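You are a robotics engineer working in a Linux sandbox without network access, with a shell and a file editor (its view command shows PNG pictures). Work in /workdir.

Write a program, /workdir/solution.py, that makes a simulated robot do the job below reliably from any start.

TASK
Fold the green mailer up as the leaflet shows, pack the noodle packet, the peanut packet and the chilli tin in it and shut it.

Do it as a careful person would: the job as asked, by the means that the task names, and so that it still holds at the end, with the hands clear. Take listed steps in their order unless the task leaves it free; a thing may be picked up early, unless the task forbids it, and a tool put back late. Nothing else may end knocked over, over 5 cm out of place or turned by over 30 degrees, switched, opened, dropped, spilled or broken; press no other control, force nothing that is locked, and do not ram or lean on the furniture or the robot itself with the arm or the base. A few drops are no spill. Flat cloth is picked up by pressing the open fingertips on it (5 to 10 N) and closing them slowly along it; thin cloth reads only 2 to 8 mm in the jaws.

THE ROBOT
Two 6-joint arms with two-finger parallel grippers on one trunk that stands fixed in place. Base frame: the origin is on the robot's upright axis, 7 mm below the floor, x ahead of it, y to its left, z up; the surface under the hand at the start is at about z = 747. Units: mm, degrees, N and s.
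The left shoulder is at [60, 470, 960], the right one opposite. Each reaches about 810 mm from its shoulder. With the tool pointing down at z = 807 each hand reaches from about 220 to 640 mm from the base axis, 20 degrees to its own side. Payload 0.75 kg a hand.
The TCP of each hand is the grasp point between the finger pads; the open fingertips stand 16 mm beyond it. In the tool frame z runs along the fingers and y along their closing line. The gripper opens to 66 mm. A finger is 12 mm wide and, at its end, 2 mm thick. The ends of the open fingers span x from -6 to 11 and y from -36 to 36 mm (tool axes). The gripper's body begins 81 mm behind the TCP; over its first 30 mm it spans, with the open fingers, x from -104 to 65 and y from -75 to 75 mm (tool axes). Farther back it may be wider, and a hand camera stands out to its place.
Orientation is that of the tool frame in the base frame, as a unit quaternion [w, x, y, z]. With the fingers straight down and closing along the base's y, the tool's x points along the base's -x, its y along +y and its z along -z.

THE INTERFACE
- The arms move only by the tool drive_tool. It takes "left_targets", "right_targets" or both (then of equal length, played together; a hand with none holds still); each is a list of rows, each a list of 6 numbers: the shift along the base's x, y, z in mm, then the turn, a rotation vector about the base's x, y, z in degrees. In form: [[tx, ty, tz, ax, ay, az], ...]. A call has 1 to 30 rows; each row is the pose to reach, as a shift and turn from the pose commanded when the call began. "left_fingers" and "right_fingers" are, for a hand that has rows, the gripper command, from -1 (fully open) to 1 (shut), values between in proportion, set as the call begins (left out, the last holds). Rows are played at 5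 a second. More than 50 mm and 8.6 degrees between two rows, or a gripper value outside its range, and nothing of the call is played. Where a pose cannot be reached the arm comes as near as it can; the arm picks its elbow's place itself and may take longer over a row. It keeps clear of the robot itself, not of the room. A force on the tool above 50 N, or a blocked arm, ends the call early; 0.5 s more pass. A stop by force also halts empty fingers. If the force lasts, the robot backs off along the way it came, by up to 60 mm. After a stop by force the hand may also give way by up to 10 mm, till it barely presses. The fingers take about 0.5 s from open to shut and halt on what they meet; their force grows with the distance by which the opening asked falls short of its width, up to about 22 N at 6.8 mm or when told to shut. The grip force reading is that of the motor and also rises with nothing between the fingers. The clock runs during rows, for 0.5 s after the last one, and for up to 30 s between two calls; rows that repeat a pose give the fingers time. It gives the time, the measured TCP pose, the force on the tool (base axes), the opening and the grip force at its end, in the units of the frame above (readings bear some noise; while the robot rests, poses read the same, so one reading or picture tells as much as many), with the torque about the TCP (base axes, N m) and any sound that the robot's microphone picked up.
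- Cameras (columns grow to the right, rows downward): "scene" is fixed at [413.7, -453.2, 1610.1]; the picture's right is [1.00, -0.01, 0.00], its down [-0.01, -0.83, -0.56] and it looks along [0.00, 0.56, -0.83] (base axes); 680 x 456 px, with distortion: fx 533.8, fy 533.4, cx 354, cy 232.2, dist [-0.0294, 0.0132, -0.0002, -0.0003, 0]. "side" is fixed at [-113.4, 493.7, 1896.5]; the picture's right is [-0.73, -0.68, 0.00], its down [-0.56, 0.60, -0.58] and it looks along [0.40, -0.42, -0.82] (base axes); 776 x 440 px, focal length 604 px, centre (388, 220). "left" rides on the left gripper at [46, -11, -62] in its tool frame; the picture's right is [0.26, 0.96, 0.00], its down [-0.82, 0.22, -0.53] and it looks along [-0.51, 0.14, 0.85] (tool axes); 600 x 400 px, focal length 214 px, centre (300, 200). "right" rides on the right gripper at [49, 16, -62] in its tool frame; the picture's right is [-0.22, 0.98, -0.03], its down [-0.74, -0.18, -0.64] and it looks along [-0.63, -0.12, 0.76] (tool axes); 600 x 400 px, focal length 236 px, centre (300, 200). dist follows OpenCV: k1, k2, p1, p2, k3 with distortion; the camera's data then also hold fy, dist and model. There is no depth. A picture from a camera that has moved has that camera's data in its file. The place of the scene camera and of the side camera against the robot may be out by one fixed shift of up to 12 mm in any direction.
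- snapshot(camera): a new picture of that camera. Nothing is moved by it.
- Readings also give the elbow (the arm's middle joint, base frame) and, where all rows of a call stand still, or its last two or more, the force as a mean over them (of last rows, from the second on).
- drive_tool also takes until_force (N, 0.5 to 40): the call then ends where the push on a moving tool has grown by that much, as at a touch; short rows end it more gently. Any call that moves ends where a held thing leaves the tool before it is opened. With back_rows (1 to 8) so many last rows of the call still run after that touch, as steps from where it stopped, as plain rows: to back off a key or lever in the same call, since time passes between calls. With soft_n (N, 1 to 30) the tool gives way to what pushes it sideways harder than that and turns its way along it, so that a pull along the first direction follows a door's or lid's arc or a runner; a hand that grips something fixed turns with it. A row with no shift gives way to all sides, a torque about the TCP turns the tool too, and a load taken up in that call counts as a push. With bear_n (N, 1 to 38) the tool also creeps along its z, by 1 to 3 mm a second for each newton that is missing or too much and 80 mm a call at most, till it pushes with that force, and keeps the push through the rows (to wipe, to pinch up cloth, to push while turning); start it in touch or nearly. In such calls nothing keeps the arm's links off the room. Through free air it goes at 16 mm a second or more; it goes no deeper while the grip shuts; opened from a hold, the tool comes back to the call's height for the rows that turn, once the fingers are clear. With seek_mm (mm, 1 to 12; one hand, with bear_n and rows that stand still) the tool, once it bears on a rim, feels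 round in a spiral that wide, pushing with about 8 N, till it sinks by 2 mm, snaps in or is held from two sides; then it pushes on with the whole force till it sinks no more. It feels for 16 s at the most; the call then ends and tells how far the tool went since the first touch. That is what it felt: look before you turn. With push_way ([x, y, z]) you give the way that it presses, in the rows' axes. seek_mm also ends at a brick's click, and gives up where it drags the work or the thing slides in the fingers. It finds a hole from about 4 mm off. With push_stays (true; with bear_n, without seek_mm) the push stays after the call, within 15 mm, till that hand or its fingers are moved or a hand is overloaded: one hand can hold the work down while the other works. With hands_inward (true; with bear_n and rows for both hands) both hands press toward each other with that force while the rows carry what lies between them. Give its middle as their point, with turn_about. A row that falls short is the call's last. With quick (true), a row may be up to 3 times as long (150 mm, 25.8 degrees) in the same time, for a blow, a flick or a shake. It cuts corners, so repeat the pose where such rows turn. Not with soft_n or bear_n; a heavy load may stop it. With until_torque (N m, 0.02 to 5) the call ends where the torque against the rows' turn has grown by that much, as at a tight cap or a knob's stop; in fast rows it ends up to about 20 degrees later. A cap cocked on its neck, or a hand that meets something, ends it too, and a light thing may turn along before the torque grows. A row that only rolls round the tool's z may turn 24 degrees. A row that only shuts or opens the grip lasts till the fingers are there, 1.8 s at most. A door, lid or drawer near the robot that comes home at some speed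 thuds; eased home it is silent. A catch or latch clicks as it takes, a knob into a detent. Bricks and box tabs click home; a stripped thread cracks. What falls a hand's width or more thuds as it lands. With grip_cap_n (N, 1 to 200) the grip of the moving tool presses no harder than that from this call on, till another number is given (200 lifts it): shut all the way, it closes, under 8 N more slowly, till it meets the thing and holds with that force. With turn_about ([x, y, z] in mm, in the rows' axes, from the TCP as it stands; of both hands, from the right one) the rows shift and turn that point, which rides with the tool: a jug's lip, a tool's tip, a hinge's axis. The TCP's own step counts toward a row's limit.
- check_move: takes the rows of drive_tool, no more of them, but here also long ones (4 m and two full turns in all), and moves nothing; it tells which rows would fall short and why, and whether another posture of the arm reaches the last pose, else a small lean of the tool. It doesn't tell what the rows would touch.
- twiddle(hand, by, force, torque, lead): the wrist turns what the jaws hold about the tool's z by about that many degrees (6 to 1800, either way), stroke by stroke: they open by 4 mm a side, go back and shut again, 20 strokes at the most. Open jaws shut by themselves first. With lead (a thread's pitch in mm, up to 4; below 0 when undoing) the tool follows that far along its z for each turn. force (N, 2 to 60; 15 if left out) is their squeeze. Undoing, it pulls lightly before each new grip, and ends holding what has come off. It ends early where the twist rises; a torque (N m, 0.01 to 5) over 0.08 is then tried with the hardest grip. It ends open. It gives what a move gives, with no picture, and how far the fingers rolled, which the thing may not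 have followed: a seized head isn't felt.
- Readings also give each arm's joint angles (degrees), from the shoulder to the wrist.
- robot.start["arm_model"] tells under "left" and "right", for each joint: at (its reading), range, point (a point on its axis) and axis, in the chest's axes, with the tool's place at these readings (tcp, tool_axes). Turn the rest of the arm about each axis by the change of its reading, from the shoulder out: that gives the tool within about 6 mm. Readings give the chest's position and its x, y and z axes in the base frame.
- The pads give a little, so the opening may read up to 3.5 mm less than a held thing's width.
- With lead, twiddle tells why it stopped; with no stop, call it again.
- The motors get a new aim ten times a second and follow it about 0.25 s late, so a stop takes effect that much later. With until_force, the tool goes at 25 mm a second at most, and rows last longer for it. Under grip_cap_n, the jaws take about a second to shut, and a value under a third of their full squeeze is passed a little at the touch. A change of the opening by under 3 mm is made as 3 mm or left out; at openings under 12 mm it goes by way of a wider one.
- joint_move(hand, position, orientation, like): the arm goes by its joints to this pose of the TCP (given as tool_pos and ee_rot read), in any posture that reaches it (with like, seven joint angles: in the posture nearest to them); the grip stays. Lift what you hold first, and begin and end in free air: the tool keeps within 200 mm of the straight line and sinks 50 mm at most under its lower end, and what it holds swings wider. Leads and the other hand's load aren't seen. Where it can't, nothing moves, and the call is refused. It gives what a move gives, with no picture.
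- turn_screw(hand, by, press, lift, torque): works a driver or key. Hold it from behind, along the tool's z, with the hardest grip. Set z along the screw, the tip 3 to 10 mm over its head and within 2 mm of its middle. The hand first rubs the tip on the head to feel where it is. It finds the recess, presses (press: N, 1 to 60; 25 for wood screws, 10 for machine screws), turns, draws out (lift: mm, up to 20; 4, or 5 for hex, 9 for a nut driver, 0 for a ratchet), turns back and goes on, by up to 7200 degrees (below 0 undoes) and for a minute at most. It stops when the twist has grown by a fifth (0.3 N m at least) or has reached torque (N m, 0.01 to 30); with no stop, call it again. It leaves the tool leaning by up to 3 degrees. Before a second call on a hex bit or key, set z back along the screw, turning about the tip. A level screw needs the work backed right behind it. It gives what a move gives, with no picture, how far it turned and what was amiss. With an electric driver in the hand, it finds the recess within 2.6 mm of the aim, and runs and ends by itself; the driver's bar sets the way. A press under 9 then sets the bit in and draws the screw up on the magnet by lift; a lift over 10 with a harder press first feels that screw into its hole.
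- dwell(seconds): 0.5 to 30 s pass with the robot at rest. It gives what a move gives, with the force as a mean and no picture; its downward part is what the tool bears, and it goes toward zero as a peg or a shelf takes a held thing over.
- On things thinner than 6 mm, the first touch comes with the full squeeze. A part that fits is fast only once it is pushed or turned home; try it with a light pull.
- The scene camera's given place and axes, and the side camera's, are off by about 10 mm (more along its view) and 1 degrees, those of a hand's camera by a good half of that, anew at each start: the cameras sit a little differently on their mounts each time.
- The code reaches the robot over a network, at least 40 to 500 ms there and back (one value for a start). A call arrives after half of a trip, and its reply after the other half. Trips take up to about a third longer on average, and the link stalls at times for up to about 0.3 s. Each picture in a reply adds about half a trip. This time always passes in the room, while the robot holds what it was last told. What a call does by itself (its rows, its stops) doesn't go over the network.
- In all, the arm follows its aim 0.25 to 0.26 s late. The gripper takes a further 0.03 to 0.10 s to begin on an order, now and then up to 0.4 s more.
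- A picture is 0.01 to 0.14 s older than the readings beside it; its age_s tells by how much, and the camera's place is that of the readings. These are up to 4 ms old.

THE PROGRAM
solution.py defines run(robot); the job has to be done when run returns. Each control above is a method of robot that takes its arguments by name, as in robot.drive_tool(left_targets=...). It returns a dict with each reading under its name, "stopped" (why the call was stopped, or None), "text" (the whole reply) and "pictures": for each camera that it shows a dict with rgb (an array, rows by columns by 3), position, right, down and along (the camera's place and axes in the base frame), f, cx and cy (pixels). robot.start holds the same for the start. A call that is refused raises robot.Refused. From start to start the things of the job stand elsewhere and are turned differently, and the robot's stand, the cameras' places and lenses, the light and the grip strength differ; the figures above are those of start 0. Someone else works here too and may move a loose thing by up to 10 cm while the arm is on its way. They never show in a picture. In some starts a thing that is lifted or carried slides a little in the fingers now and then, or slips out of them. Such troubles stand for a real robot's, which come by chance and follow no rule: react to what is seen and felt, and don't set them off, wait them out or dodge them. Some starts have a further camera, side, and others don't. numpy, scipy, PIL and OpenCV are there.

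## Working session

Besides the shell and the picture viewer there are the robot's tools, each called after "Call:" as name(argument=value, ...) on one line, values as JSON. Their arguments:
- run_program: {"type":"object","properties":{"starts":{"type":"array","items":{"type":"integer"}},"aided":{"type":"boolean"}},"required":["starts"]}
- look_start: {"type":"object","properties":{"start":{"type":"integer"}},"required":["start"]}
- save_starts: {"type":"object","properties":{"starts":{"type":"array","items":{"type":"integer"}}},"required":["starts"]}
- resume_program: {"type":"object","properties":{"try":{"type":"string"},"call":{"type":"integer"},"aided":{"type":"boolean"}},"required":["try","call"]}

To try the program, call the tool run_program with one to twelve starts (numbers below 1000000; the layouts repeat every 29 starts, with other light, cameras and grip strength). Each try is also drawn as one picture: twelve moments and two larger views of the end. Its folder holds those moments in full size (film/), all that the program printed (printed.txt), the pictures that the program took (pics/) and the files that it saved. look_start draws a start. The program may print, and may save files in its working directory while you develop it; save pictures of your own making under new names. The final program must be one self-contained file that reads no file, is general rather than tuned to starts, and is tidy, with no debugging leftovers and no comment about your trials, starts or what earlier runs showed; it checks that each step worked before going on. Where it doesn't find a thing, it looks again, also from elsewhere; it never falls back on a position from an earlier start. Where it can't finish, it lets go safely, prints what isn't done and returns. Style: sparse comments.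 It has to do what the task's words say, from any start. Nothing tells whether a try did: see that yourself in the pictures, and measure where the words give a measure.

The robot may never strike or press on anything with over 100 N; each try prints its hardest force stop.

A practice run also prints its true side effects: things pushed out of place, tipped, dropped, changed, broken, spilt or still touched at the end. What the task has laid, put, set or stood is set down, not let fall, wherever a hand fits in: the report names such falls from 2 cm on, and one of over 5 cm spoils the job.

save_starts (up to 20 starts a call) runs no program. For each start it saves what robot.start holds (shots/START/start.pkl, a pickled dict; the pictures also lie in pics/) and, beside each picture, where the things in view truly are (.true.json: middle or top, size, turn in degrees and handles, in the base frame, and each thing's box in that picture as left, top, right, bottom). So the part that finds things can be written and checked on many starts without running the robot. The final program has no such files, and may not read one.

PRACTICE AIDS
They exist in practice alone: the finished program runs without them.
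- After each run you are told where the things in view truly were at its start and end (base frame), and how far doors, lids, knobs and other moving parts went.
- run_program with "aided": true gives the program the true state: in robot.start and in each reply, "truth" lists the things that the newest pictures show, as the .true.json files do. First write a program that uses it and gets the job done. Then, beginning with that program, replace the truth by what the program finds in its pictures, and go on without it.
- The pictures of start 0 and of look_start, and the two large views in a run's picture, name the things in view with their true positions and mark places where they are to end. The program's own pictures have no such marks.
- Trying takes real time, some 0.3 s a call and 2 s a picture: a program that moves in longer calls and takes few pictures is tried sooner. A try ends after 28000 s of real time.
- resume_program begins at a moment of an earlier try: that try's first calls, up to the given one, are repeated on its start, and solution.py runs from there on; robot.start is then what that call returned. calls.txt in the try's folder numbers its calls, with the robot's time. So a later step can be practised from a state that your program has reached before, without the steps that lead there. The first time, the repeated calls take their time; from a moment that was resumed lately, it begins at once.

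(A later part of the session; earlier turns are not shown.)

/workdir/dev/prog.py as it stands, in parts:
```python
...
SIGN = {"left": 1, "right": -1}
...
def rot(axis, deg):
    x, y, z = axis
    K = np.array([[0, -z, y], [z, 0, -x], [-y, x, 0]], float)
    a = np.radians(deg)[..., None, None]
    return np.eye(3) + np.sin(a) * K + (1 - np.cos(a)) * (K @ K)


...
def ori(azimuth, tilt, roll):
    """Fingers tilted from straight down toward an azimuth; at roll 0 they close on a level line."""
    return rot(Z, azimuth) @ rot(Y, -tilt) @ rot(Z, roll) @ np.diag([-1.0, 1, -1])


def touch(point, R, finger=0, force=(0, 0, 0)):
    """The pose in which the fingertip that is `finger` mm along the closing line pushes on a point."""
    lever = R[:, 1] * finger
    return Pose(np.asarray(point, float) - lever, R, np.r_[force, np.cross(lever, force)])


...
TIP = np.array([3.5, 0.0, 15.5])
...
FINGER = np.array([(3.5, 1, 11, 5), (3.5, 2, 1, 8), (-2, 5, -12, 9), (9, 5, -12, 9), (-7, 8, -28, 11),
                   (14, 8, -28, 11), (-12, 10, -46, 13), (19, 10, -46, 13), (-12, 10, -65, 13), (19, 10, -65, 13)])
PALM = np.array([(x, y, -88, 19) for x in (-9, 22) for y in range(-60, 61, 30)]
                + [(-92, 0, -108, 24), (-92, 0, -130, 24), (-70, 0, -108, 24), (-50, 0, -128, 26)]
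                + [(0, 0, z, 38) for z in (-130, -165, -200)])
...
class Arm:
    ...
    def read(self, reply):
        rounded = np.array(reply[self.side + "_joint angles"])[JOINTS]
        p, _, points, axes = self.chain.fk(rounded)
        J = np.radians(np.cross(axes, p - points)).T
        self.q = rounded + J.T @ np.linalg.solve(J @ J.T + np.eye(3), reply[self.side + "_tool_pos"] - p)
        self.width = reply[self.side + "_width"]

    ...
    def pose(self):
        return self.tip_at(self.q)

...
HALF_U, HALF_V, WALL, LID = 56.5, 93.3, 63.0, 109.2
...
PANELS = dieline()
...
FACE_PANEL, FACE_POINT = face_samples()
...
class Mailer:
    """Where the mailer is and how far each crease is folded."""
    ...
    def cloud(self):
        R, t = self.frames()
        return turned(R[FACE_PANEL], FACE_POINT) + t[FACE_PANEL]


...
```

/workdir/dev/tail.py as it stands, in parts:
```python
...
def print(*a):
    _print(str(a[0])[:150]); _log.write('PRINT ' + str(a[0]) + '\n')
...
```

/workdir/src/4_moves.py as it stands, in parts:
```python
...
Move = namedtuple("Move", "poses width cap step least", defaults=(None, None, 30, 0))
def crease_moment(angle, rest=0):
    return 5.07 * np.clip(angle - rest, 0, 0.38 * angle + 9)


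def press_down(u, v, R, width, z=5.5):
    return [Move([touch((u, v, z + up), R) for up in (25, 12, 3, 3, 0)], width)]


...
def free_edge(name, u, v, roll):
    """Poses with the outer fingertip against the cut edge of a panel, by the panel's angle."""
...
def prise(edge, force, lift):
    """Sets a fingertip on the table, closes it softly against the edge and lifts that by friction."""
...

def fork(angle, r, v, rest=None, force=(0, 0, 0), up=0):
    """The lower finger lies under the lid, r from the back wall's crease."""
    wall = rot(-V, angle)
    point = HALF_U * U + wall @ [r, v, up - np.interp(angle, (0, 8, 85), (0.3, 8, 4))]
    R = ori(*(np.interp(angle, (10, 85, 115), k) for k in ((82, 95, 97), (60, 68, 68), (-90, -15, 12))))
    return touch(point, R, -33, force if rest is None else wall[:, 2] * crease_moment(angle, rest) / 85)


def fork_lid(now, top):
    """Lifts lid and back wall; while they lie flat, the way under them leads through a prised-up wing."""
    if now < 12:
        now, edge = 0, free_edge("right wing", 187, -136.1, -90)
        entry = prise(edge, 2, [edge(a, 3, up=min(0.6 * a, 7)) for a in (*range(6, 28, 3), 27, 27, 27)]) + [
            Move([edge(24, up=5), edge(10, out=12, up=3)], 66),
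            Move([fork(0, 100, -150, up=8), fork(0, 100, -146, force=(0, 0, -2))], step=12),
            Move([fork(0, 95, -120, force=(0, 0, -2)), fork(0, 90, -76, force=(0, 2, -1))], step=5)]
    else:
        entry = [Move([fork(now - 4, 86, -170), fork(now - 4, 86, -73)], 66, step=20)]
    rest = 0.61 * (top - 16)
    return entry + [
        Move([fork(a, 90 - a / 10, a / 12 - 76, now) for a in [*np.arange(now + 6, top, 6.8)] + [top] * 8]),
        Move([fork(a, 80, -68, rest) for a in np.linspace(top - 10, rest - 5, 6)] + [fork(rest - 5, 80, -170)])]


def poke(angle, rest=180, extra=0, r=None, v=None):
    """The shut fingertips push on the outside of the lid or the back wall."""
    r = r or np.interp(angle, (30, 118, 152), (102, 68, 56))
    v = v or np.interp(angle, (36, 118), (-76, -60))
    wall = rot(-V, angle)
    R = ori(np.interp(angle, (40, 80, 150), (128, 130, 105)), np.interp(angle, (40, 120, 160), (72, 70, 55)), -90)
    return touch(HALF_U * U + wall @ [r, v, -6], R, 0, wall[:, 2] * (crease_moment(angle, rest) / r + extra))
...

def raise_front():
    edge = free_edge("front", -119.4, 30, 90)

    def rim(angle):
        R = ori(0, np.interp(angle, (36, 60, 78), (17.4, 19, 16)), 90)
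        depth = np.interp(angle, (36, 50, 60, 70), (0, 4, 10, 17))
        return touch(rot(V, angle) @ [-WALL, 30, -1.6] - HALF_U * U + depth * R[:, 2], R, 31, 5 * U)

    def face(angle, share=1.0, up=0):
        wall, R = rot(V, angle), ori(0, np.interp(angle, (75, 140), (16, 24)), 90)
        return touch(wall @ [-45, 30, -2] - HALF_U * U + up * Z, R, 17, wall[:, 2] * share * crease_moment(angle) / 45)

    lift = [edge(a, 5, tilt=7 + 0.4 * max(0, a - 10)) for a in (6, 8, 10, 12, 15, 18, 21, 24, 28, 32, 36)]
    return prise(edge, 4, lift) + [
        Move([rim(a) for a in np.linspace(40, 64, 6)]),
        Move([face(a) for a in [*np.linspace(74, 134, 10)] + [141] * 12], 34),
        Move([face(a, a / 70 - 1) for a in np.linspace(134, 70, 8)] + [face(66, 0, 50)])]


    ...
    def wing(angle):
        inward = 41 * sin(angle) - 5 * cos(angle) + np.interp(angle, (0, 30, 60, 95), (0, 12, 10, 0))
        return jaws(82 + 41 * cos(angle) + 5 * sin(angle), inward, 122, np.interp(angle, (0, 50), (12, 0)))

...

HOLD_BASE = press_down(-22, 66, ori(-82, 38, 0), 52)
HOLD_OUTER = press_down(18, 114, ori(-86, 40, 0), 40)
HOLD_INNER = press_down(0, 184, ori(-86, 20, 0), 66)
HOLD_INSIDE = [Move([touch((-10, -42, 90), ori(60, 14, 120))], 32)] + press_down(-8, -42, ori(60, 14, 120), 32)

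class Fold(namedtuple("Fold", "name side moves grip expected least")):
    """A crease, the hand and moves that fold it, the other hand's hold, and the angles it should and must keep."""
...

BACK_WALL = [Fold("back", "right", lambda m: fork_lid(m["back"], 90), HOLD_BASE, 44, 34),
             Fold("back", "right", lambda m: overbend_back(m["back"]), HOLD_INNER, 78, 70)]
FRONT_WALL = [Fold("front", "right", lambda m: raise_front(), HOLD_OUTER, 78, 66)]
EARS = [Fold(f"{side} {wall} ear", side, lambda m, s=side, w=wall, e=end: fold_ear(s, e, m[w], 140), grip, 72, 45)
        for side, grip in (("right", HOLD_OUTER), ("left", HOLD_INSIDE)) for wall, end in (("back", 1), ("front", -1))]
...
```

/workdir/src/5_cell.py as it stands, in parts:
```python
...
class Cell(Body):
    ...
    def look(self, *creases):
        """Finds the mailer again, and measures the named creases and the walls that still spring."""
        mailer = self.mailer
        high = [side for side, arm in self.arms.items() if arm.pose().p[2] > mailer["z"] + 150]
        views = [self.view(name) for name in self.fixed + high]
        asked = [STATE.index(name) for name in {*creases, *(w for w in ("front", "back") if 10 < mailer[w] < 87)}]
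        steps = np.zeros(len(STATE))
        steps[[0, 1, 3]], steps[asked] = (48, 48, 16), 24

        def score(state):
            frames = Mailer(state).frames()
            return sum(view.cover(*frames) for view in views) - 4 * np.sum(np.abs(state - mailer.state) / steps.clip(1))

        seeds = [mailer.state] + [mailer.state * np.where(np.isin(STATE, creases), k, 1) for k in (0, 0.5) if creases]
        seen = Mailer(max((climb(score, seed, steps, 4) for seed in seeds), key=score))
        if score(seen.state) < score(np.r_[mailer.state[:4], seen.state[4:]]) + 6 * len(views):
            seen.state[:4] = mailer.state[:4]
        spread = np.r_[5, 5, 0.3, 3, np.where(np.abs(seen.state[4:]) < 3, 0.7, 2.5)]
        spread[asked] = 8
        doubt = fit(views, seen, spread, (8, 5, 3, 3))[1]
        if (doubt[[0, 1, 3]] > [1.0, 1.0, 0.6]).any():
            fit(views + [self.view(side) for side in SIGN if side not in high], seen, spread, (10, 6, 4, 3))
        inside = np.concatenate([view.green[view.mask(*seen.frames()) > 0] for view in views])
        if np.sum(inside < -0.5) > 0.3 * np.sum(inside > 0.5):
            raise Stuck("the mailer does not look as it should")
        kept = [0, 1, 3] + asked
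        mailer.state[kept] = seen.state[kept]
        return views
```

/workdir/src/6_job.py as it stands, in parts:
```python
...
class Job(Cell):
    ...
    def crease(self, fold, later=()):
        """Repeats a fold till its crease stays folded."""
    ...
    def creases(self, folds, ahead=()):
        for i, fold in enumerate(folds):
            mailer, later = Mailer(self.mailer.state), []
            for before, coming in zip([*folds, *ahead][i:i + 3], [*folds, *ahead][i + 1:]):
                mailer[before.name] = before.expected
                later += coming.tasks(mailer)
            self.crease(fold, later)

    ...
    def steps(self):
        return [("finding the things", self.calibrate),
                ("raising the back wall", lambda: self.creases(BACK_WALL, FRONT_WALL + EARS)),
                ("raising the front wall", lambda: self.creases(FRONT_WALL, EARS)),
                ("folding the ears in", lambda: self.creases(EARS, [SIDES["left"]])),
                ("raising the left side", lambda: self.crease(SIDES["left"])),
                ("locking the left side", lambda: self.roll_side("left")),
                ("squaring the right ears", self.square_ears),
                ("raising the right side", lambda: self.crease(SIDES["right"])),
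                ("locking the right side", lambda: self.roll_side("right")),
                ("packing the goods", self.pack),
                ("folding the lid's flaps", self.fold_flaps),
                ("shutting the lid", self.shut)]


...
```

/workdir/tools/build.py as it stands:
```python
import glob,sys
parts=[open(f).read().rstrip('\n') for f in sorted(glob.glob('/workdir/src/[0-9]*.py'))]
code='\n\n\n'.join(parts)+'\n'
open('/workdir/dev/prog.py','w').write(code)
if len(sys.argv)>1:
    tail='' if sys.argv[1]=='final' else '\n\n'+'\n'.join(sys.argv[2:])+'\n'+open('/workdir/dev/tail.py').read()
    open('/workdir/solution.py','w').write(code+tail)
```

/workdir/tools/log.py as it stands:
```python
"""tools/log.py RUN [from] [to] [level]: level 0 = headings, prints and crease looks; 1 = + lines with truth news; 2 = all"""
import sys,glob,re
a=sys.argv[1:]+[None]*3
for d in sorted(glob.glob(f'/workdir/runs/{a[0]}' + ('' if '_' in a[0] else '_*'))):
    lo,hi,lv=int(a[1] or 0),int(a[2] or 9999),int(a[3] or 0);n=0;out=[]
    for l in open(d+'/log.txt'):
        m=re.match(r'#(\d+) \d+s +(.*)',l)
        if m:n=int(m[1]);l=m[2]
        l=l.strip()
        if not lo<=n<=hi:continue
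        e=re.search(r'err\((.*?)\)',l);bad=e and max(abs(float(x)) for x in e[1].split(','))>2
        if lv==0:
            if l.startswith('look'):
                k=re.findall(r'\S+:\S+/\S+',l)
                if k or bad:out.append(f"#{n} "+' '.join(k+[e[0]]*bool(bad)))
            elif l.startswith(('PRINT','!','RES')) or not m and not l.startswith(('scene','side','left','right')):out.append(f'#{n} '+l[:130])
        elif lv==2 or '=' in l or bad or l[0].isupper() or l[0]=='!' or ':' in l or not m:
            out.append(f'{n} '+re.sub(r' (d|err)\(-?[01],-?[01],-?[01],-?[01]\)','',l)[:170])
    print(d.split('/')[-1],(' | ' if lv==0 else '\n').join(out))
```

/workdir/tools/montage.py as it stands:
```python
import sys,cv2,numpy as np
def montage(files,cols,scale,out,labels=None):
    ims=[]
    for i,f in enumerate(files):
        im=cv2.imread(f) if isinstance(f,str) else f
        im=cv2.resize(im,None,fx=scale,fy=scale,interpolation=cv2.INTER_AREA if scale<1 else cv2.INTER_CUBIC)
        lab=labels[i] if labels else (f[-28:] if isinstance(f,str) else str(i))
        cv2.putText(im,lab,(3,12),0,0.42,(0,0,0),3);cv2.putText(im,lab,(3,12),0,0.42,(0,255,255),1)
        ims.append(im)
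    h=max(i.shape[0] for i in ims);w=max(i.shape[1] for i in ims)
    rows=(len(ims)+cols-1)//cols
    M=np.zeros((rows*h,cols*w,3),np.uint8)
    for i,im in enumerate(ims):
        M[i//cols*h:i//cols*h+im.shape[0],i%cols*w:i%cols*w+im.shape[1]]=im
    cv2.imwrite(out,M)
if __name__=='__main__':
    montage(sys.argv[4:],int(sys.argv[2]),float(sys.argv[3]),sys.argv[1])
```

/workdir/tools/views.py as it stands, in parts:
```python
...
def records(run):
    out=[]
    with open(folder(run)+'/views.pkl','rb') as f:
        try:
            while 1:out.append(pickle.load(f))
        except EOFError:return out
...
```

View /workdir/runs/101_start12/film.png

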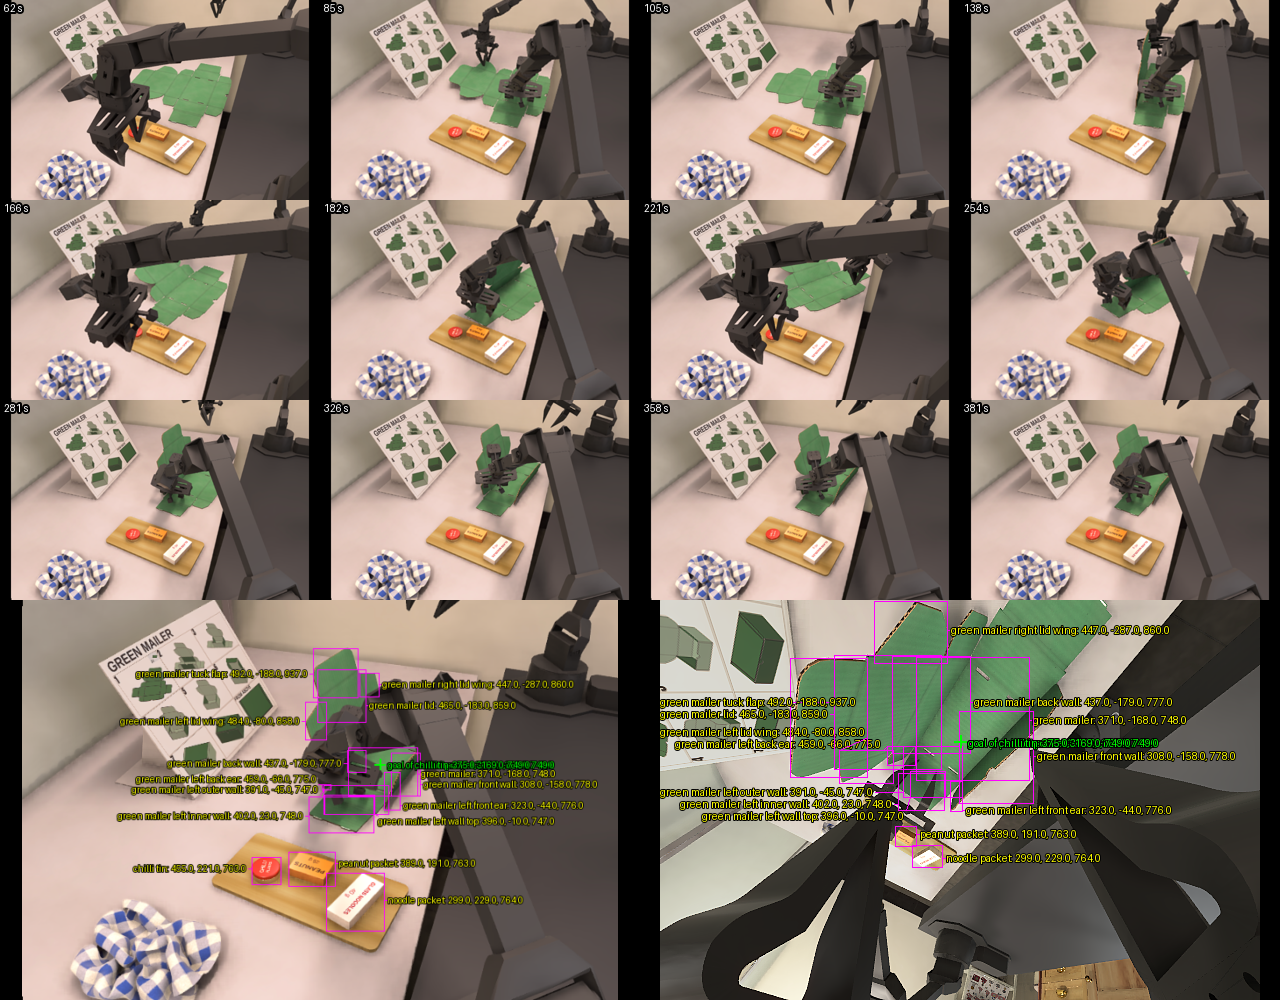

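```bash
cd /workdir && python3 tools/views.py 101 194 195 196 197 198 && python3 - <<'E'
import sys;sys.path.insert(0,'tools')
from views import *
rs=records('101')
print([(r['n'],r['name']) for r in rs if 170<r['n']<215])
E
```

```text
[(174, 'scene'), (175, 'side'), (176, 'right'), (179, 'scene'), (180, 'side'), (181, 'right'), (195, 'scene'), (196, 'side'), (197, 'right'), (205, 'scene'), (206, 'side'), (207, 'right'), (210, 'scene'), (211, 'side'), (212, 'right'), (213, 'left')]
```

View /workdir/view/a.png

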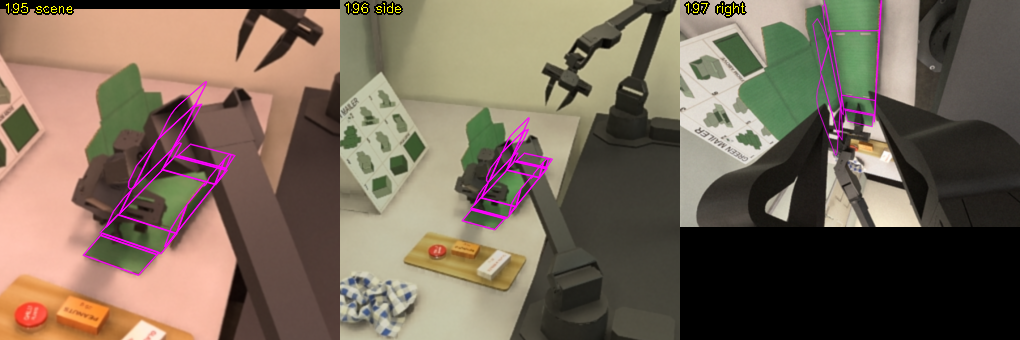

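```bash
cd /workdir && cat tools/map.py && cat > tools/sweep.py <<'E'
import sys;sys.path.insert(0,'/workdir/tools')
from views import *
def hand_balls(pose,w,side='left'):
    f=FINGER+[0,w/2,0,0];h=np.vstack([f,f*[1,-1,1,1],PALM,[46,-11*SIGN[side],-70,25]])
    return pose.p+(h[:,:3]-TIP)@pose.R.T,h[:,3]
NAMES=['f']*16+['palm']*10+['motor']*4+['wrist']*3+['cam']
def gap(pose,w,states,side='left',z=8):
    c,r=hand_balls(pose,w,side);best=(999,)
    for st in states:
        m=Mailer([0,0,0,0])
        for k,v in st.items():m[k]=v
        P=m.cloud();k=P[:,2]>z
        if not k.any():continue
        d=cdist(c,P[k])-r[:,None];i,j=np.unravel_index(d.argmin(),d.shape)
        best=min(best,(round(d.min()),NAMES[i],list(PANELS)[FACE_PANEL[k][j]],*map(int,st.values())))
    return best,'low',round((c[:,2]-r)[16:].min())
if __name__=='__main__':
    S=[{'back':a} for a in range(40,153,4)]
    for u,v,az,t,w in [(-90,116,-70,38,46),(0,184,-86,20,66),(-34,112,-80,45,44),(-32,120,-80,45,44),(-32,130,-80,45,44),(-32,140,-86,45,44),(-32,140,-86,40,44),(-32,130,-70,42,44),(-58,116,-80,40,52),(-58,112,-80,42,60),(-58,124,-86,38,60),(-50,116,-82,42,60)]:
        print((u,v,az,t,w),*gap(touch((u,v,4),ori(az,t,0)),w,S))
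E
python3 tools/sweep.py
```

```text
"""joint room of each move over places (no obstacles but the platform)"""
import sys;sys.path[:0]=['/workdir/tools']
from dry import *
j=Dry(Mock(pickle.load(open('/workdir/shots/0/start.pkl','rb'))));j.mailer=Mailer([0,0,748,0])
def cell(h,keys,w,place):
    a=j.arms[h];q,r=a.ease(*Mailer(place).to_base(keys)[:2]);q=q[r.argmax()];m,rr=a.balls(q,w);g=(PLATFORM.distance(m)-rr).min();L=np.minimum(q-a.chain.low,a.chain.high-q).min(0);r=r.max()
    return '.   ' if min(g,r)>=10 else f'p{max(g,-9):<3.0f}' if g<r else f"{'s' if 1.5*abs(q[:,4]).min()-6<=r+.1 else 'abcdef'[L.argmin()] if L.min()<=r+1 else 'x'}{max(r,-9):<3.0f}"
def show(name,h,mv,xs=(340,420),ys=(-60,-120,-180,-240),yaws=(-20,0,20,40)):
    k=key_poses(mv);print(f'{name:7s}'+'|'.join(''.join(cell(h,k,mv[0].width,[x,y,748,yaw]) for y in ys).replace('   ',' ') for x in xs for yaw in yaws))
if __name__=='__main__':
    for n,h,mv in [('base','left',HOLD_BASE),('hfront','left',HOLD_FRONT),('hear','left',HOLD_EAR),('houter','left',HOLD_OUTER),('Lbe','left',fold_ear('left',1,76,140)),('Lfe','left',fold_ear('left',-1,76,140)),('Lraise','left',raise_side('left')),('Lbegin','left',begin_roll('left')),('Lfin','left',finish_roll('left')+seat_tabs('left')),
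      ('fork1','right',fork_lid(0,68)),('fork2','right',fork_lid(30,108)),('poke','right',overbend_back(52)),('front','right',raise_front()),('Rbe','right',fold_ear('right',1,76,140)),('Rfe','right',fold_ear('right',-1,76,140)),('inside','right',HOLD_INSIDE),('draw','right',draw_ears())]:show(n,h,mv)
(-90, 116, -70, 38, 46) (3, 'f', 'left wing', 152) low 20
(0, 184, -86, 20, 66) (-10, 'wrist', 'left wing', 108) low 43
(-34, 112, -80, 45, 44) (-4, 'palm', 'left wing', 152) low 9
(-32, 120, -80, 45, 44) (0, 'palm', 'left wing', 152) low 9
(-32, 130, -80, 45, 44) (9, 'palm', 'left wing', 152) low 9
(-32, 140, -86, 45, 44) (19, 'wrist', 'left wing', 120) low 9
(-32, 140, -86, 40, 44) (13, 'wrist', 'left wing', 120) low 17
(-32, 130, -70, 42, 44) (0, 'palm', 'left wing', 152) low 14
(-58, 116, -80, 40, 52) (3, 'f', 'left wing', 144) low 17
(-58, 112, -80, 42, 60) (3, 'f', 'left wing', 152) low 14
(-58, 124, -86, 38, 60) (8, 'f', 'left wing', 140) low 20
(-50, 116, -82, 42, 60) (9, 'palm', 'left wing', 152) low 14
```

```bash
cd /workdir && python3 - <<'E'
import re
p='src/4_moves.py';s=open(p).read()
a=s.index('def fork(angle');b=s.index('def raise_front')
s=s[:a]+'''def fork(angle, r, v, rest=None, force=(0, 0, 0), up=0):
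    """The lower finger lies under the lid or the back wall, r from the wall's crease."""
    wall = rot(-V, angle)
    point = HALF_U * U + wall @ [r, v, up - np.interp(angle, (0, 8, 85, 150), (0.3, 8, 4, 7))]
    R = ori(*(np.interp(angle, (10, 85, 115, 150), k) for k in ((82, 95, 97, 99), (60, 68, 68, 60), (-90, -15, 12, 18))))
    if rest is not None:
        force = wall[:, 2] * (crease_moment(angle, rest) / r + max(0, angle - 135) / 2)
    return touch(point, R, -33, force)


def fork_lid(now):
    """Swings lid and back wall far over; while they lie flat, the way under them leads through a prised-up wing."""
    def on_arc(angle, rest):
        return fork(angle, np.interp(angle, (0, 90, 135), (90, 80, 57)), min(angle / 12 - 76, -66), rest)

    if now < 12:
        now, edge = 0, free_edge("right wing", 187, -136.1, -90)
        entry = prise(edge, 2, [edge(a, 3, up=min(0.6 * a, 12)) for a in (*range(6, 34, 3), 33, 33, 33)]) + [
            Move([edge(28, up=6), edge(14, out=12, up=3)], 66),
            Move([fork(0, 100, -150, up=8), fork(0, 100, -146, force=(0, 0, -2))], step=12),
            Move([fork(0, 95, -120, force=(0, 0, -2)), fork(0, 90, -76, force=(0, 2, -1))], step=5)]
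    else:
        entry = [Move([fork(now - 4, 86, -170), fork(now - 4, 86, -73)], 66, step=20)]
    return entry + [
        Move([on_arc(a, now) for a in np.arange(now + 6, 133, 6.5)]),
        Move([on_arc(a, 30) for a in np.repeat((138, 145, 150), 6)]),
        Move([on_arc(a, 80) for a in np.linspace(143, 74, 11)] + [fork(74, 82, -170)])]


'''+s[b:]
a=s.index('HOLD_BASE =');b=s.index('HOLD_INSIDE =')
s=s[:a]+'''HOLD_ASIDE = press_down(-20, 146, ori(-86, 40, 0), 62)
HOLD_OUTER = press_down(18, 114, ori(-86, 40, 0), 40)
'''+s[b:]
a=s.index('BACK_WALL =');b=s.index('EARS =')
s=s[:a]+'''WALLS = [Fold("back", "right", lambda m: fork_lid(m["back"]), HOLD_ASIDE, 78, 70),
         Fold("front", "right", lambda m: raise_front(), HOLD_OUTER, 78, 66)]
'''+s[b:]
open(p,'w').write(s)
p='src/6_job.py';s=open(p).read()
s=s.replace('self.creases(BACK_WALL, FRONT_WALL + EARS)','self.creases(WALLS[:1], WALLS[1:] + EARS)').replace('self.creases(FRONT_WALL, EARS)','self.creases(WALLS[1:], EARS)')
open(p,'w').write(s)
p='src/5_cell.py';s=open(p).read()
s=s.replace('if 10 < mailer[w] < 87)}]','if mailer[w] > 10 > mailer["left top"])}]')
open(p,'w').write(s)
E
python3 tools/build.py && python3 - <<'E'
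import sys;sys.path.insert(0,'/workdir/tools')
from sweep import *
print(gap(HOLD_ASIDE[0].poses[-1],62,[{'back':a} for a in range(40,153,4)]))
for a in (30,60,90,105,120,135,145,150):
    P=fork(a, np.interp(a, (0, 90, 135), (90, 80, 57)), min(a / 12 - 76, -66));c,r=hand_balls(P,66,'right')
    m=Mailer([0,0,0,0]);m['back']=a;C=m.cloud();k=C[:,2]>5;d=(cdist(c,C[k])-r[:,None]).min(1)
    c2,r2=hand_balls(HOLD_ASIDE[0].poses[-1],62)
    print(a,'f+',d[:8].min().round(),'f-',d[8:16].round(),'palm',d[16:26].min().round(),'motor',d[26:30].min().round(),'cam',d[-1].round(),'low',(c[:,2]-r)[:16].min().round(),(c[:,2]-r)[16:].min().round(),'hands',(cdist(c,c2)-r[:,None]-r2).min().round())
E
```

```text
((11, 'f', 'left back ear', 152), 'low', 19)
30 f+ 49.0 f- [79. 85.  1. -3. -4. -4. -6. -2.] palm -5.0 motor 40.0 cam 54.0 low 34.0 39.0 hands 220.0
60 f+ 55.0 f- [68. 74.  2. -3. -1. -4. -4. -7.] palm -7.0 motor 23.0 cam 44.0 low 65.0 65.0 hands 199.0
90 f+ 50.0 f- [49. 55.  3. -0.  4.  3.  7.  4.] palm 7.0 motor 19.0 cam 31.0 low 74.0 56.0 hands 208.0
105 f+ 42.0 f- [39. 48.  4.  2.  8.  6. 12.  9.] palm 8.0 motor 23.0 cam 22.0 low 63.0 37.0 hands 220.0
120 f+ 31.0 f- [27. 41.  3.  4. 11.  9. 17. 14.] palm 9.0 motor 27.0 cam 13.0 low 40.0 20.0 hands 218.0
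135 f+ 13.0 f- [10. 30.  5.  6. 15. 11. 24. 16.] palm 14.0 motor 31.0 cam 11.0 low 26.0 11.0 hands 214.0
145 f+ 0.0 f- [ 3. 22.  6.  8. 17. 12. 27. 18.] palm 17.0 motor 29.0 cam 11.0 low 18.0 8.0 hands 213.0
150 f+ -6.0 f- [ 3. 19.  6.  8. 18. 12. 29. 18.] palm 20.0 motor 29.0 cam 12.0 low 14.0 6.0 hands 212.0
```

```bash
cd /workdir && sed -i 's/(60, 68, 68, 60), (-90, -15, 12, 18)/(60, 68, 68, 61), (-90, -15, 12, 20)/' src/4_moves.py && python3 tools/build.py dev "RESUME=('096',1)" && time python3 tools/dry.py 12 0
```

```text
12 3>390,-185,16 - - - 2>466,-160,42 - - 4.1>415,-54,2(0:boar-7) - - - - - - - 0>384,-74,-8 | 496s 70h cpu19
0 2>386,-153,15(0:j14) - - - - 2>383,-152,5 - STUCK locking the left side: the right hand does not reach [325. -77. 742.] | 268s 44h cpu14
real	0m19.208s
user	0m32.697s
sys	0m0.535s
```

Call:
resume_program(try="096_start12", call=48, aided=true)

```text
start 12: the program ran to its end; ended at 343 s after 159 calls; force stops 0; side effects: kit box left side is still touched; picture: runs/102_start12/film.png
truly, at the start (base frame, mm): green mailer middle [331.0, -129.0, 747.0], turned -90.0 degrees; noodle packet middle [297.0, 224.0, 764.0], turned 72.0 degrees; green mailer inside top [335.0, -129.0, 749.0], turned -90.0 degrees; peanut packet middle [385.0, 182.0, 763.0], turned -5.0 degrees; chilli tin middle [452.0, 210.0, 763.0], turned -78.0 degrees; green mailer front wall middle [243.0, -129.0, 747.0], turned to 0.0 degrees (shut 90.0, open 0.0); green mailer back wall middle [419.0, -128.0, 747.0], turned to -0.0 degrees (shut 90.0, open 0.0); small goods board middle [379.0, 206.0, 750.0], turned -99.0 degrees; green mailer left outer wall middle [330.0, -4.0, 747.0], turned to -0.0 degrees (shut 90.0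, open 0.0); green mailer left front ear middle [244.0, -14.0, 747.0], turned to -0.0 degrees (shut 90.0, open 0.0); green mailer left back ear middle [417.0, -13.0, 747.0], turned to 0.0 degrees (shut 90.0, open 0.0); green mailer left wall top middle [330.0, 31.0, 747.0], turned to 0.0 degrees (shut 90.0, open 0.0); green mailer right outer wall middle [331.0, -254.0, 747.0], turned to -0.0 degrees (shut 90.0, open 0.0); green mailer right front ear middle [245.0, -244.0, 747.0], turned to -0.0 degrees (shut 90.0, open 0.0); green mailer right back ear middle [418.0, -243.0, 747.0], turned to 0.0 degrees (shut 90.0, open 0.0); green mailer left inner wall middle [330.0, 66.0, 747.0], turned to 0.0 degrees (shut 90.0, open 0.0)
truly, at the end (base frame, mm): green mailer middle [400.0, -172.0, 748.0], turned -69.0 degrees; noodle packet middle [297.0, 224.0, 764.0], turned 72.0 degrees; green mailer inside top [404.0, -171.0, 749.0], turned -69.0 degrees; peanut packet middle [385.0, 182.0, 763.0], turned -5.0 degrees; chilli tin middle [452.0, 210.0, 763.0], turned -78.0 degrees; green mailer left wall top middle [343.0, -23.0, 747.0], turned to 0.9 degrees (shut 90.0, open 0.0); green mailer left outer wall middle [355.0, -56.0, 747.0], turned to -0.1 degrees (shut 90.0, open 0.0); green mailer left inner wall middle [330.0, 9.0, 748.0], turned to -0.0 degrees (shut 90.0, open 0.0); green mailer left front ear middle [278.0, -96.0, 748.0], turned to 0.6 degrees (shut 90.0, open 0.0); green mailer left back ear middle [440.0, -34.0, 748.0], turned to 0.6 degrees (shut 90.0, open 0.0); green mailer front wall middle [319.0, -204.0, 747.0], turned to 0.0 degrees (shut 90.0, open 0.0); green mailer back wall middle [483.0, -140.0, 748.0], turned to -0.0 degrees (shut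 90.0, open 0.0); green mailer left lid wing middle [525.0, -11.0, 748.0], turned to 1.3 degrees (shut 90.0, open 0.0); green mailer lid middle [563.0, -109.0, 748.0], turned to 0.0 degrees (shut 90.0, open 0.0); small goods board middle [379.0, 206.0, 750.0], turned -99.0 degrees; green mailer right wall top middle [458.0, -321.0, 748.0], turned to -0.2 degrees (shut 90.0, open 0.0)
truly, parts that move: green mailer front wall turns from 90 (shut) to 0 (open) degrees: 0 at the start, 0 to 0.1 on the way, 0 at the end; green mailer back wall turns from 90 (shut) to 0 (open) degrees: -0 at the start, -0.1 to 2.6 on the way, -0 at the end; green mailer left outer wall turns from 90 (shut) to 0 (open) degrees: -0 at the start, -0.1 to 7.9 on the way, -0.1 at the end; green mailer left front ear turns from 90 (shut) to 0 (open) degrees: -0 at the start, -0 to 7.4 on the way, 0.6 at the end; green mailer left back ear turns from 90 (shut) to 0 (open) degrees: 0 at the start, 0 to 7.2 on the way, 0.6 at the end; green mailer left wall top turns from 90 (shut) to 0 (open) degrees: 0 at the start, 0 to 1 on the way, 0.9 at the end; green mailer right outer wall turns from 90 (shut) to 0 (open) degrees: -0 at the start, -0.1 to 0.2 on the way, 0.2 at the end; green mailer right front ear turns from 90 (shut) to 0 (open) degrees: -0 at the start, -0 to 0.1 on the way, 0 at the end
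STUCK step 1: the back does not stay folded
marks 0:0 1:48 sim 343 real 392
```

```bash
cd /workdir && python3 tools/log.py 102 48 105 2
```

```text
102_start12 48 STEP 1 raising the back wall
48 CREASE back
48 PLACE (396,-188,748,14)
49 go1 r(-85,159,71) e(-2,1,1) L(0,0,-1) w66
50 r(-120,52,70) e(-1,-1,-0) L(0,0,0) w0 M=347,-197,748,18,0
53 look (352,-196,748,19) d(6,1,0,-0)
54 go1 r(-135,-25,70) e(0,-1,0) L(0,1,-2) w0
55 r(-91,-32,69) e(0,0,-1) L(0,0,2) w0 M=383,-184,748,21,0
58 look (387,-183,748,21) d(-5,1,0,-0)
59 go1 r(-135,-223,213) e(0,1,0) L(1,0,-1) w0
60 go1 l(146,140,72) e(-3,-1,2) L(0,0,-1) w66
61 l(170,113,68) e(-4,-2,-2) L(2,-4,-1) w0 M=389,-189,748,17,0
64 look (393,-188,748,17) d(-6,-1,0,3)
65 go1 l(-21,145,30) e(-1,-1,-1) L(1,-3,0) w0
68 look (393,-188,748,17)
69 l(-21,145,7) e(-1,0,2) L(1,-4,-2) w62
70 l(-20,146,5) e(0,1,-2) L(-1,4,-23) w62
73 look (393,-188,748,17)
74 go1 r(186,-108,46) e(-1,0,2) L(-4,0,3) w0
75 r(187,-108,5) e(0,-1,1) L(-1,0,-2) w66
76 r(187,-108,5) e(0,-3,-2) L(3,4,-2) w55
77 r(186,-107,5) e(-1,0,1) L(2,0,-4) w66
78 r(188,-107,4) e(1,-2,0) L(-4,3,-3) w54 M=391,-188,748,17,0
79 r(186,-102,42) e(-1,-6,-3) L(3,4,-1) w54 M=391,-186,759,18,7 back=2 Louter=7 Lfe=7 Lbe=6 Rwing=7
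80 r(188,-116,23) e(1,-2,2) L(4,1,-4) w66 M=391,-187,748,18,0 back=-0 Louter=-0 Lfe=1 Lbe=1 Rwing=0
81 r(159,-132,30) e(0,-2,2) L(-2,0,-2) w66
82 r(152,-72,30) e(3,-13,2) L(1,5,-2) w66 M=400,-180,748,22,0
84 r(-15,-73,36) e(-7,1,-6) L(0,1,-1) w66
85 r(-34,-73,15) e(-15,3,-10) L(2,1,-14) w65
86 r(53,-166,92) e(-1,0,1) L(1,0,-0) w66
87 go1 r(20,-222,261) e(-1,0,-1) L(-1,0,-1) w66
90 look (404,-179,748,22) d(12,9,0,5) back:0/-0
90 PLACE (389,-188,748,16)
91 l(-21,142,6) e(0,0,1) L(0,-1,-0) w62
92 l(-22,141,30) e(-1,0,-1) L(0,9,1) w62
93 go1 l(169,599,213) e(0,0,1) L(0,0,-1) w62
94 go1 r(68,-167,71) e(0,-1,1) L(0,0,-1) w66
95 r(39,-166,69) e(-1,0,-1) L(1,0,-1) w0 M=386,-178,748,16,0
98 look (391,-177,748,16)
99 go1 r(-122,-237,213) e(1,1,1) L(1,-1,-2) w0
100 go1 l(30,238,70) e(-3,-1,0) L(1,-1,-1) w62
101 l(30,233,69) e(-1,1,-1) L(0,1,1) w0 M=389,-186,748,16,0
104 look (393,-185,748,16)
105 go1 l(-18,146,30) e(1,0,-0) L(0,-1,-2) w0
```

```bash
cd /workdir && ls runs/102_start12/film && python3 - <<'E'
import sys,glob,cv2;sys.path.insert(0,'tools')
from montage import montage
f=sorted(glob.glob('runs/102_start12/film/*'))
montage([cv2.imread(x) for x in f[3:9]],3,0.6,'view/a.png',[x[-12:] for x in f[3:9]])
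E
```

```text
00_62s.png
01_80s.png
02_91s.png
03_120s.png
04_146s.png
05_161s.png
06_184s.png
07_220s.png
08_239s.png
09_287s.png
10_298s.png
11_343s.png
```

View /workdir/view/a.png

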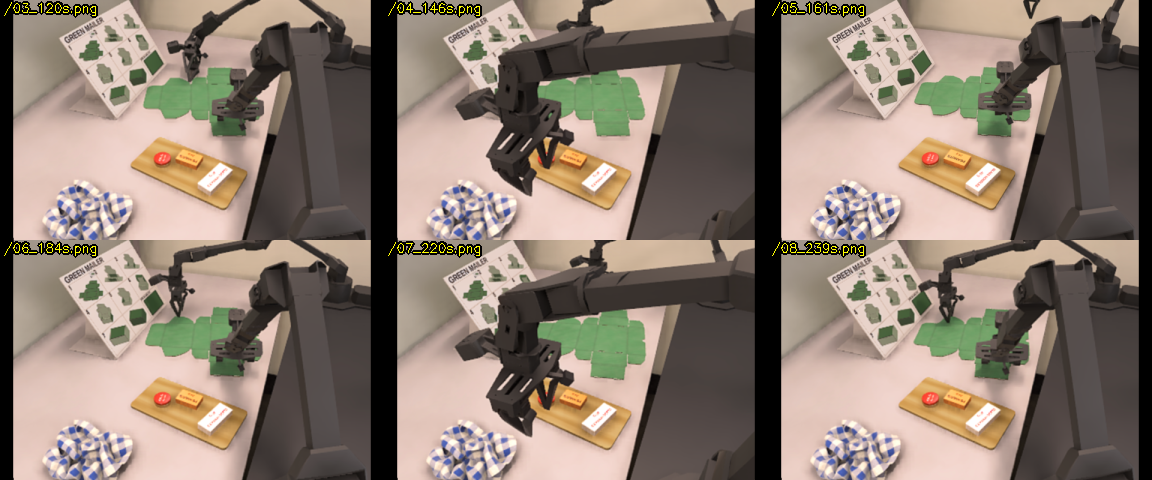

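```bash
cd /workdir && python3 - <<'E'
p='src/4_moves.py';s=open(p).read()
s=s.replace('''def fork_lid(now):
    """Swings lid and back wall far over; while''','''def fork_lid(now, top):
    """Swings lid and back wall up; while''')
s=s.replace('''    return entry + [
        Move([on_arc(a, now) for a in np.arange(now + 6, 133, 6.5)]),
        Move([on_arc(a, 30) for a in np.repeat((138, 145, 150), 6)]),
        Move([on_arc(a, 80) for a in np.linspace(143, 74, 11)] + [fork(74, 82, -170)])]
''','''    rest = 0.6 * (top - 16)
    return entry + [
        Move([on_arc(a, now) for a in [*np.arange(now + 6, top - 14, 6.5), *np.repeat((top - 12, top - 5, top), 5)]]),
        Move([on_arc(a, rest) for a in np.linspace(top - 8, rest - 5, 9)] + [fork(rest - 5, 82, -170)])]
''')
s=s.replace('HOLD_ASIDE =','HOLD_BASE = press_down(-16, 66, ori(-82, 38, 0), 62)\nHOLD_ASIDE =')
s=s.replace('''WALLS = [Fold("back", "right", lambda m: fork_lid(m["back"]), HOLD_ASIDE, 78, 70),
''','''WALLS = [Fold("back", "right", lambda m: fork_lid(m["back"], 90), HOLD_BASE, 44, 34),
         Fold("back", "right", lambda m: fork_lid(m["back"], 150), HOLD_ASIDE, 78, 70),
''')
open(p,'w').write(s)
p='src/6_job.py';s=open(p).read()
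s=s.replace('WALLS[:1], WALLS[1:]','WALLS[:2], WALLS[2:]').replace('self.creases(WALLS[1:]','self.creases(WALLS[2:]')
open(p,'w').write(s)
E
python3 tools/build.py dev "RESUME=('096',1)" && python3 - <<'E'
import sys;sys.path.insert(0,'/workdir/tools')
from sweep import *
print(gap(HOLD_BASE[0].poses[-1],62,[{'back':a} for a in range(40,93,4)]))
print(gap(touch((-22,66,5),ori(-82,38,0)),52,[{'back':a} for a in range(40,93,4)]))
print(gap(touch((-19,66,5),ori(-78,38,0)),60,[{'back':a} for a in range(40,93,4)]))
E
```

```text
((-1, 'palm', 'left wing', 92), 'low', 22)
((5, 'palm', 'left wing', 92), 'low', 21)
((6, 'palm', 'left wing', 92), 'low', 21)
```

```bash
cd /workdir && sed -i 's/HOLD_BASE = press_down(-16, 66, ori(-82, 38, 0), 62)/HOLD_BASE = press_down(-19, 66, ori(-79, 38, 0), 60)/' src/4_moves.py && python3 tools/build.py dev "RESUME=('096',1)"
```

```text
(no output)
```

Call:
resume_program(try="096_start12", call=48, aided=true)

```text
start 12: the program ran to its end; ended at 263 s after 127 calls; force stops 0; side effects: kit box left side is still touched; picture: runs/103_start12/film.png
truly, at the start (base frame, mm): green mailer middle [331.0, -129.0, 747.0], turned -90.0 degrees; noodle packet middle [297.0, 224.0, 764.0], turned 72.0 degrees; green mailer inside top [335.0, -129.0, 749.0], turned -90.0 degrees; peanut packet middle [385.0, 182.0, 763.0], turned -5.0 degrees; chilli tin middle [452.0, 210.0, 763.0], turned -78.0 degrees; green mailer front wall middle [243.0, -129.0, 747.0], turned to 0.0 degrees (shut 90.0, open 0.0); green mailer back wall middle [419.0, -128.0, 747.0], turned to -0.0 degrees (shut 90.0, open 0.0); small goods board middle [379.0, 206.0, 750.0], turned -99.0 degrees; green mailer left outer wall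 middle [330.0, -4.0, 747.0], turned to -0.0 degrees (shut 90.0, open 0.0); green mailer left front ear middle [244.0, -14.0, 747.0], turned to -0.0 degrees (shut 90.0, open 0.0); green mailer left back ear middle [417.0, -13.0, 747.0], turned to 0.0 degrees (shut 90.0, open 0.0); green mailer left wall top middle [330.0, 31.0, 747.0], turned to 0.0 degrees (shut 90.0, open 0.0); green mailer right outer wall middle [331.0, -254.0, 747.0], turned to -0.0 degrees (shut 90.0, open 0.0); green mailer right front ear middle [245.0, -244.0, 747.0], turned to -0.0 degrees (shut 90.0, open 0.0); green mailer right back ear middle [418.0, -243.0, 747.0], turned to 0.0 degrees (shut 90.0, open 0.0); green mailer left inner wall middle [330.0, 66.0, 747.0], turned to 0.0 degrees (shut 90.0, open 0.0)
truly, at the end (base frame, mm): green mailer middle [356.0, -162.0, 748.0], turned -90.0 degrees; noodle packet middle [297.0, 224.0, 764.0], turned 72.0 degrees; green mailer inside top [360.0, -162.0, 749.0], turned -90.0 degrees; peanut packet middle [385.0, 182.0, 763.0], turned -5.0 degrees; chilli tin middle [452.0, 210.0, 763.0], turned -78.0 degrees; green mailer left outer wall middle [356.0, -37.0, 747.0], turned to -0.0 degrees (shut 90.0, open 0.0); green mailer left wall top middle [356.0, -2.0, 747.0], turned to 0.4 degrees (shut 90.0, open 0.0); green mailer left back ear middle [425.0, -48.0, 775.0], turned to -13.5 degrees (shut 90.0, open 0.0); green mailer left inner wall middle [356.0, 32.0, 748.0], turned to 0.0 degrees (shut 90.0, open 0.0); green mailer left front ear middle [269.0, -47.0, 748.0], turned to 0.9 degrees (shut 90.0, open 0.0); green mailer left lid wing middle [442.0, -57.0, 862.0], turned to 0.0 degrees (shut 90.0, open 0.0); green mailer back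 wall middle [420.0, -162.0, 778.0], turned to 75.2 degrees (shut 90.0, open 0.0); green mailer front wall middle [268.0, -162.0, 748.0], turned to -0.0 degrees (shut 90.0, open 0.0); green mailer lid middle [442.0, -162.0, 862.0], turned to -0.2 degrees (shut 90.0, open 0.0); green mailer tuck flap middle [464.0, -162.0, 941.0], turned to 0.1 degrees (shut 90.0, open 0.0); green mailer right back ear middle [425.0, -276.0, 775.0], turned to -13.5 degrees (shut 90.0, open 0.0)
truly, parts that move: green mailer front wall turns from 90 (shut) to 0 (open) degrees: 0 at the start, 0 to 2.1 on the way, -0 at the end; green mailer back wall turns from 90 (shut) to 0 (open) degrees: -0 at the start, -0 to 92.4 on the way, 75.2 at the end; green mailer left outer wall turns from 90 (shut) to 0 (open) degrees: -0 at the start, -0.1 to 0.1 on the way, -0 at the end; green mailer left front ear turns from 90 (shut) to 0 (open) degrees: -0 at the start, -0 to 1.1 on the way, 0.9 at the end; green mailer left back ear turns from 90 (shut) to 0 (open) degrees: 0 at the start, -32.6 to 0 on the way, -13.5 at the end; green mailer left wall top turns from 90 (shut) to 0 (open) degrees: 0 at the start, 0 to 0.9 on the way, 0.4 at the end; green mailer right outer wall turns from 90 (shut) to 0 (open) degrees: -0 at the start, -0 to -0 on the way, -0 at the end; green mailer right front ear turns from 90 (shut) to 0 (open) degrees: -0 at the start, -0 to 0.1 on the way, 0 at the end
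folding the front: the card slipped off the fingertip
folding the front: the card slipped off the fingertip
folding the front: the card slipped off the fingertip
folding the front: the card slipped off the fingertip
STUCK step 2: the front does not stay folded
marks 0:0 1:48 2:97 sim 262 real 317
```

```bash
cd /workdir && python3 tools/log.py 103 48 97 1; python3 tools/log.py 103 97 150 2
```

```text
103_start12 48 STEP 1 raising the back wall
48 CREASE back
60 r(188,-107,5) e(1,-2,-1) L(1,4,-0) w57 Rwing=2
63 r(182,-86,46) e(-5,11,1) L(2,2,-0) w41 M=333,-128,747,1,0
66 r(152,-63,30) e(3,-3,2) L(1,4,-3) w66 back=6 Rwing=15
68 r(27,-69,86) e(-1,0,1) L(-2,0,-1) w66 back=92 Rwing=7
69 r(109,-157,73) e(0,0,1) L(-1,0,-1) w66 back=42
73 look (337,-126,748,2) d(2,2,0,1) back:43/42
73 CREASE back
91 r(-22,-74,25) e(-3,2,-0) L(-5,0,-20) w66 Lbe=-33 Rbe=-33 Rwing=-1
92 r(51,-167,91) e(0,0,-0) L(-1,0,-0) w66 Lbe=-14 Rbe=-14 Rwing=4
94 go2 r(23,-150,212) e(0,0,-1) L(2,1,-2) w66 back=80
97 look (337,-127,748,2) back:80/80
97 STEP 2 raising the front wall
97 CREASE front
97 PLACE (370,-173,748,2)
103_start12 97 look (337,-127,748,2) back:80/80
97 STEP 2 raising the front wall
97 CREASE front
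97 PLACE (370,-173,748,2)
98 l(-19,146,6) e(1,0,1) L(0,1,-2) w63
99 l(-18,146,30) e(0,0,-0) L(-4,8,3) w63
101 go2 l(2,240,70) e(0,0,-0) L(1,-2,-1) w63
102 l(-7,193,68) e(0,1,-2) L(1,-1,0) w0 M=336,-170,747,3,0
105 look (341,-169,748,3) d(2,5,0,-1)
106 go1 l(32,609,213) e(0,0,0) L(1,-1,-2) w0 back=77
109 go3 r(-126,-133,69) e(-1,-1,-1) L(0,0,4) w66
110 r(-102,-127,71) e(-1,1,1) L(1,-1,-2) w0 M=346,-162,748,5,0
114 look (350,-160,748,5) d(-8,-2,0,-0)
115 go1 r(-37,-277,212) e(-1,0,-0) L(0,0,1) w0
116 go1 l(-71,170,71) e(-3,-1,1) L(0,1,0) w0
117 l(-41,179,68) e(-1,0,-2) L(-1,3,3) w0 M=355,-162,748,0,0
120 look (359,-161,748,-0) d(-2,-3,0,0)
121 go1 l(19,114,33) e(1,0,2) L(-1,1,-2) w0
124 look (359,-161,748,-0)
125 l(20,114,7) e(2,0,1) L(-2,3,2) w40
126 l(20,114,5) e(0,1,-2) L(0,0,-27) w40
129 look (359,-161,748,-0)
130 go1 r(-91,30,44) e(0,0,-0) L(0,0,-1) w0
131 r(-91,29,5) e(0,-1,1) L(0,0,-6) w66
132 r(-90,29,5) e(-2,-1,-2) L(5,3,-1) w54 front=2
133 r(-90,30,8) e(0,0,4) L(1,2,-6) w66
134 r(-84,27,8) e(5,-3,4) L(2,2,-7) w21
134 PRINT folding the front: the card slipped off the fingertip
135 r(-88,29,72) e(2,2,9) L(3,4,-9) w66
136 l(20,114,5) e(0,0,-0) L(0,0,-27) w40
137 go1 r(-91,-45,276) e(0,-1,-0) L(1,2,1) w66
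140 look (360,-160,748,0) front:1/1
141 go1 r(-91,30,45) e(-1,0,1) L(1,1,0) w66
142 r(-90,30,9) e(1,0,5) L(3,6,-12) w66
143 r(-80,31,18) e(8,1,10) L(5,8,-14) w23 front=-0
144 r(-91,30,10) e(0,0,6) L(4,5,-12) w66
145 r(-83,26,7) e(6,-4,3) L(4,6,-14) w39
146 r(-65,27,58) e(13,-3,11) L(7,11,-12) w21
146 PRINT folding the front: the card slipped off the fingertip
147 r(-77,29,118) e(1,1,7) L(6,9,-11) w66
148 l(19,113,5) e(0,0,-0) L(0,0,-27) w40
149 go1 r(-90,-96,228) e(0,1,0) L(0,0,-1) w66
```

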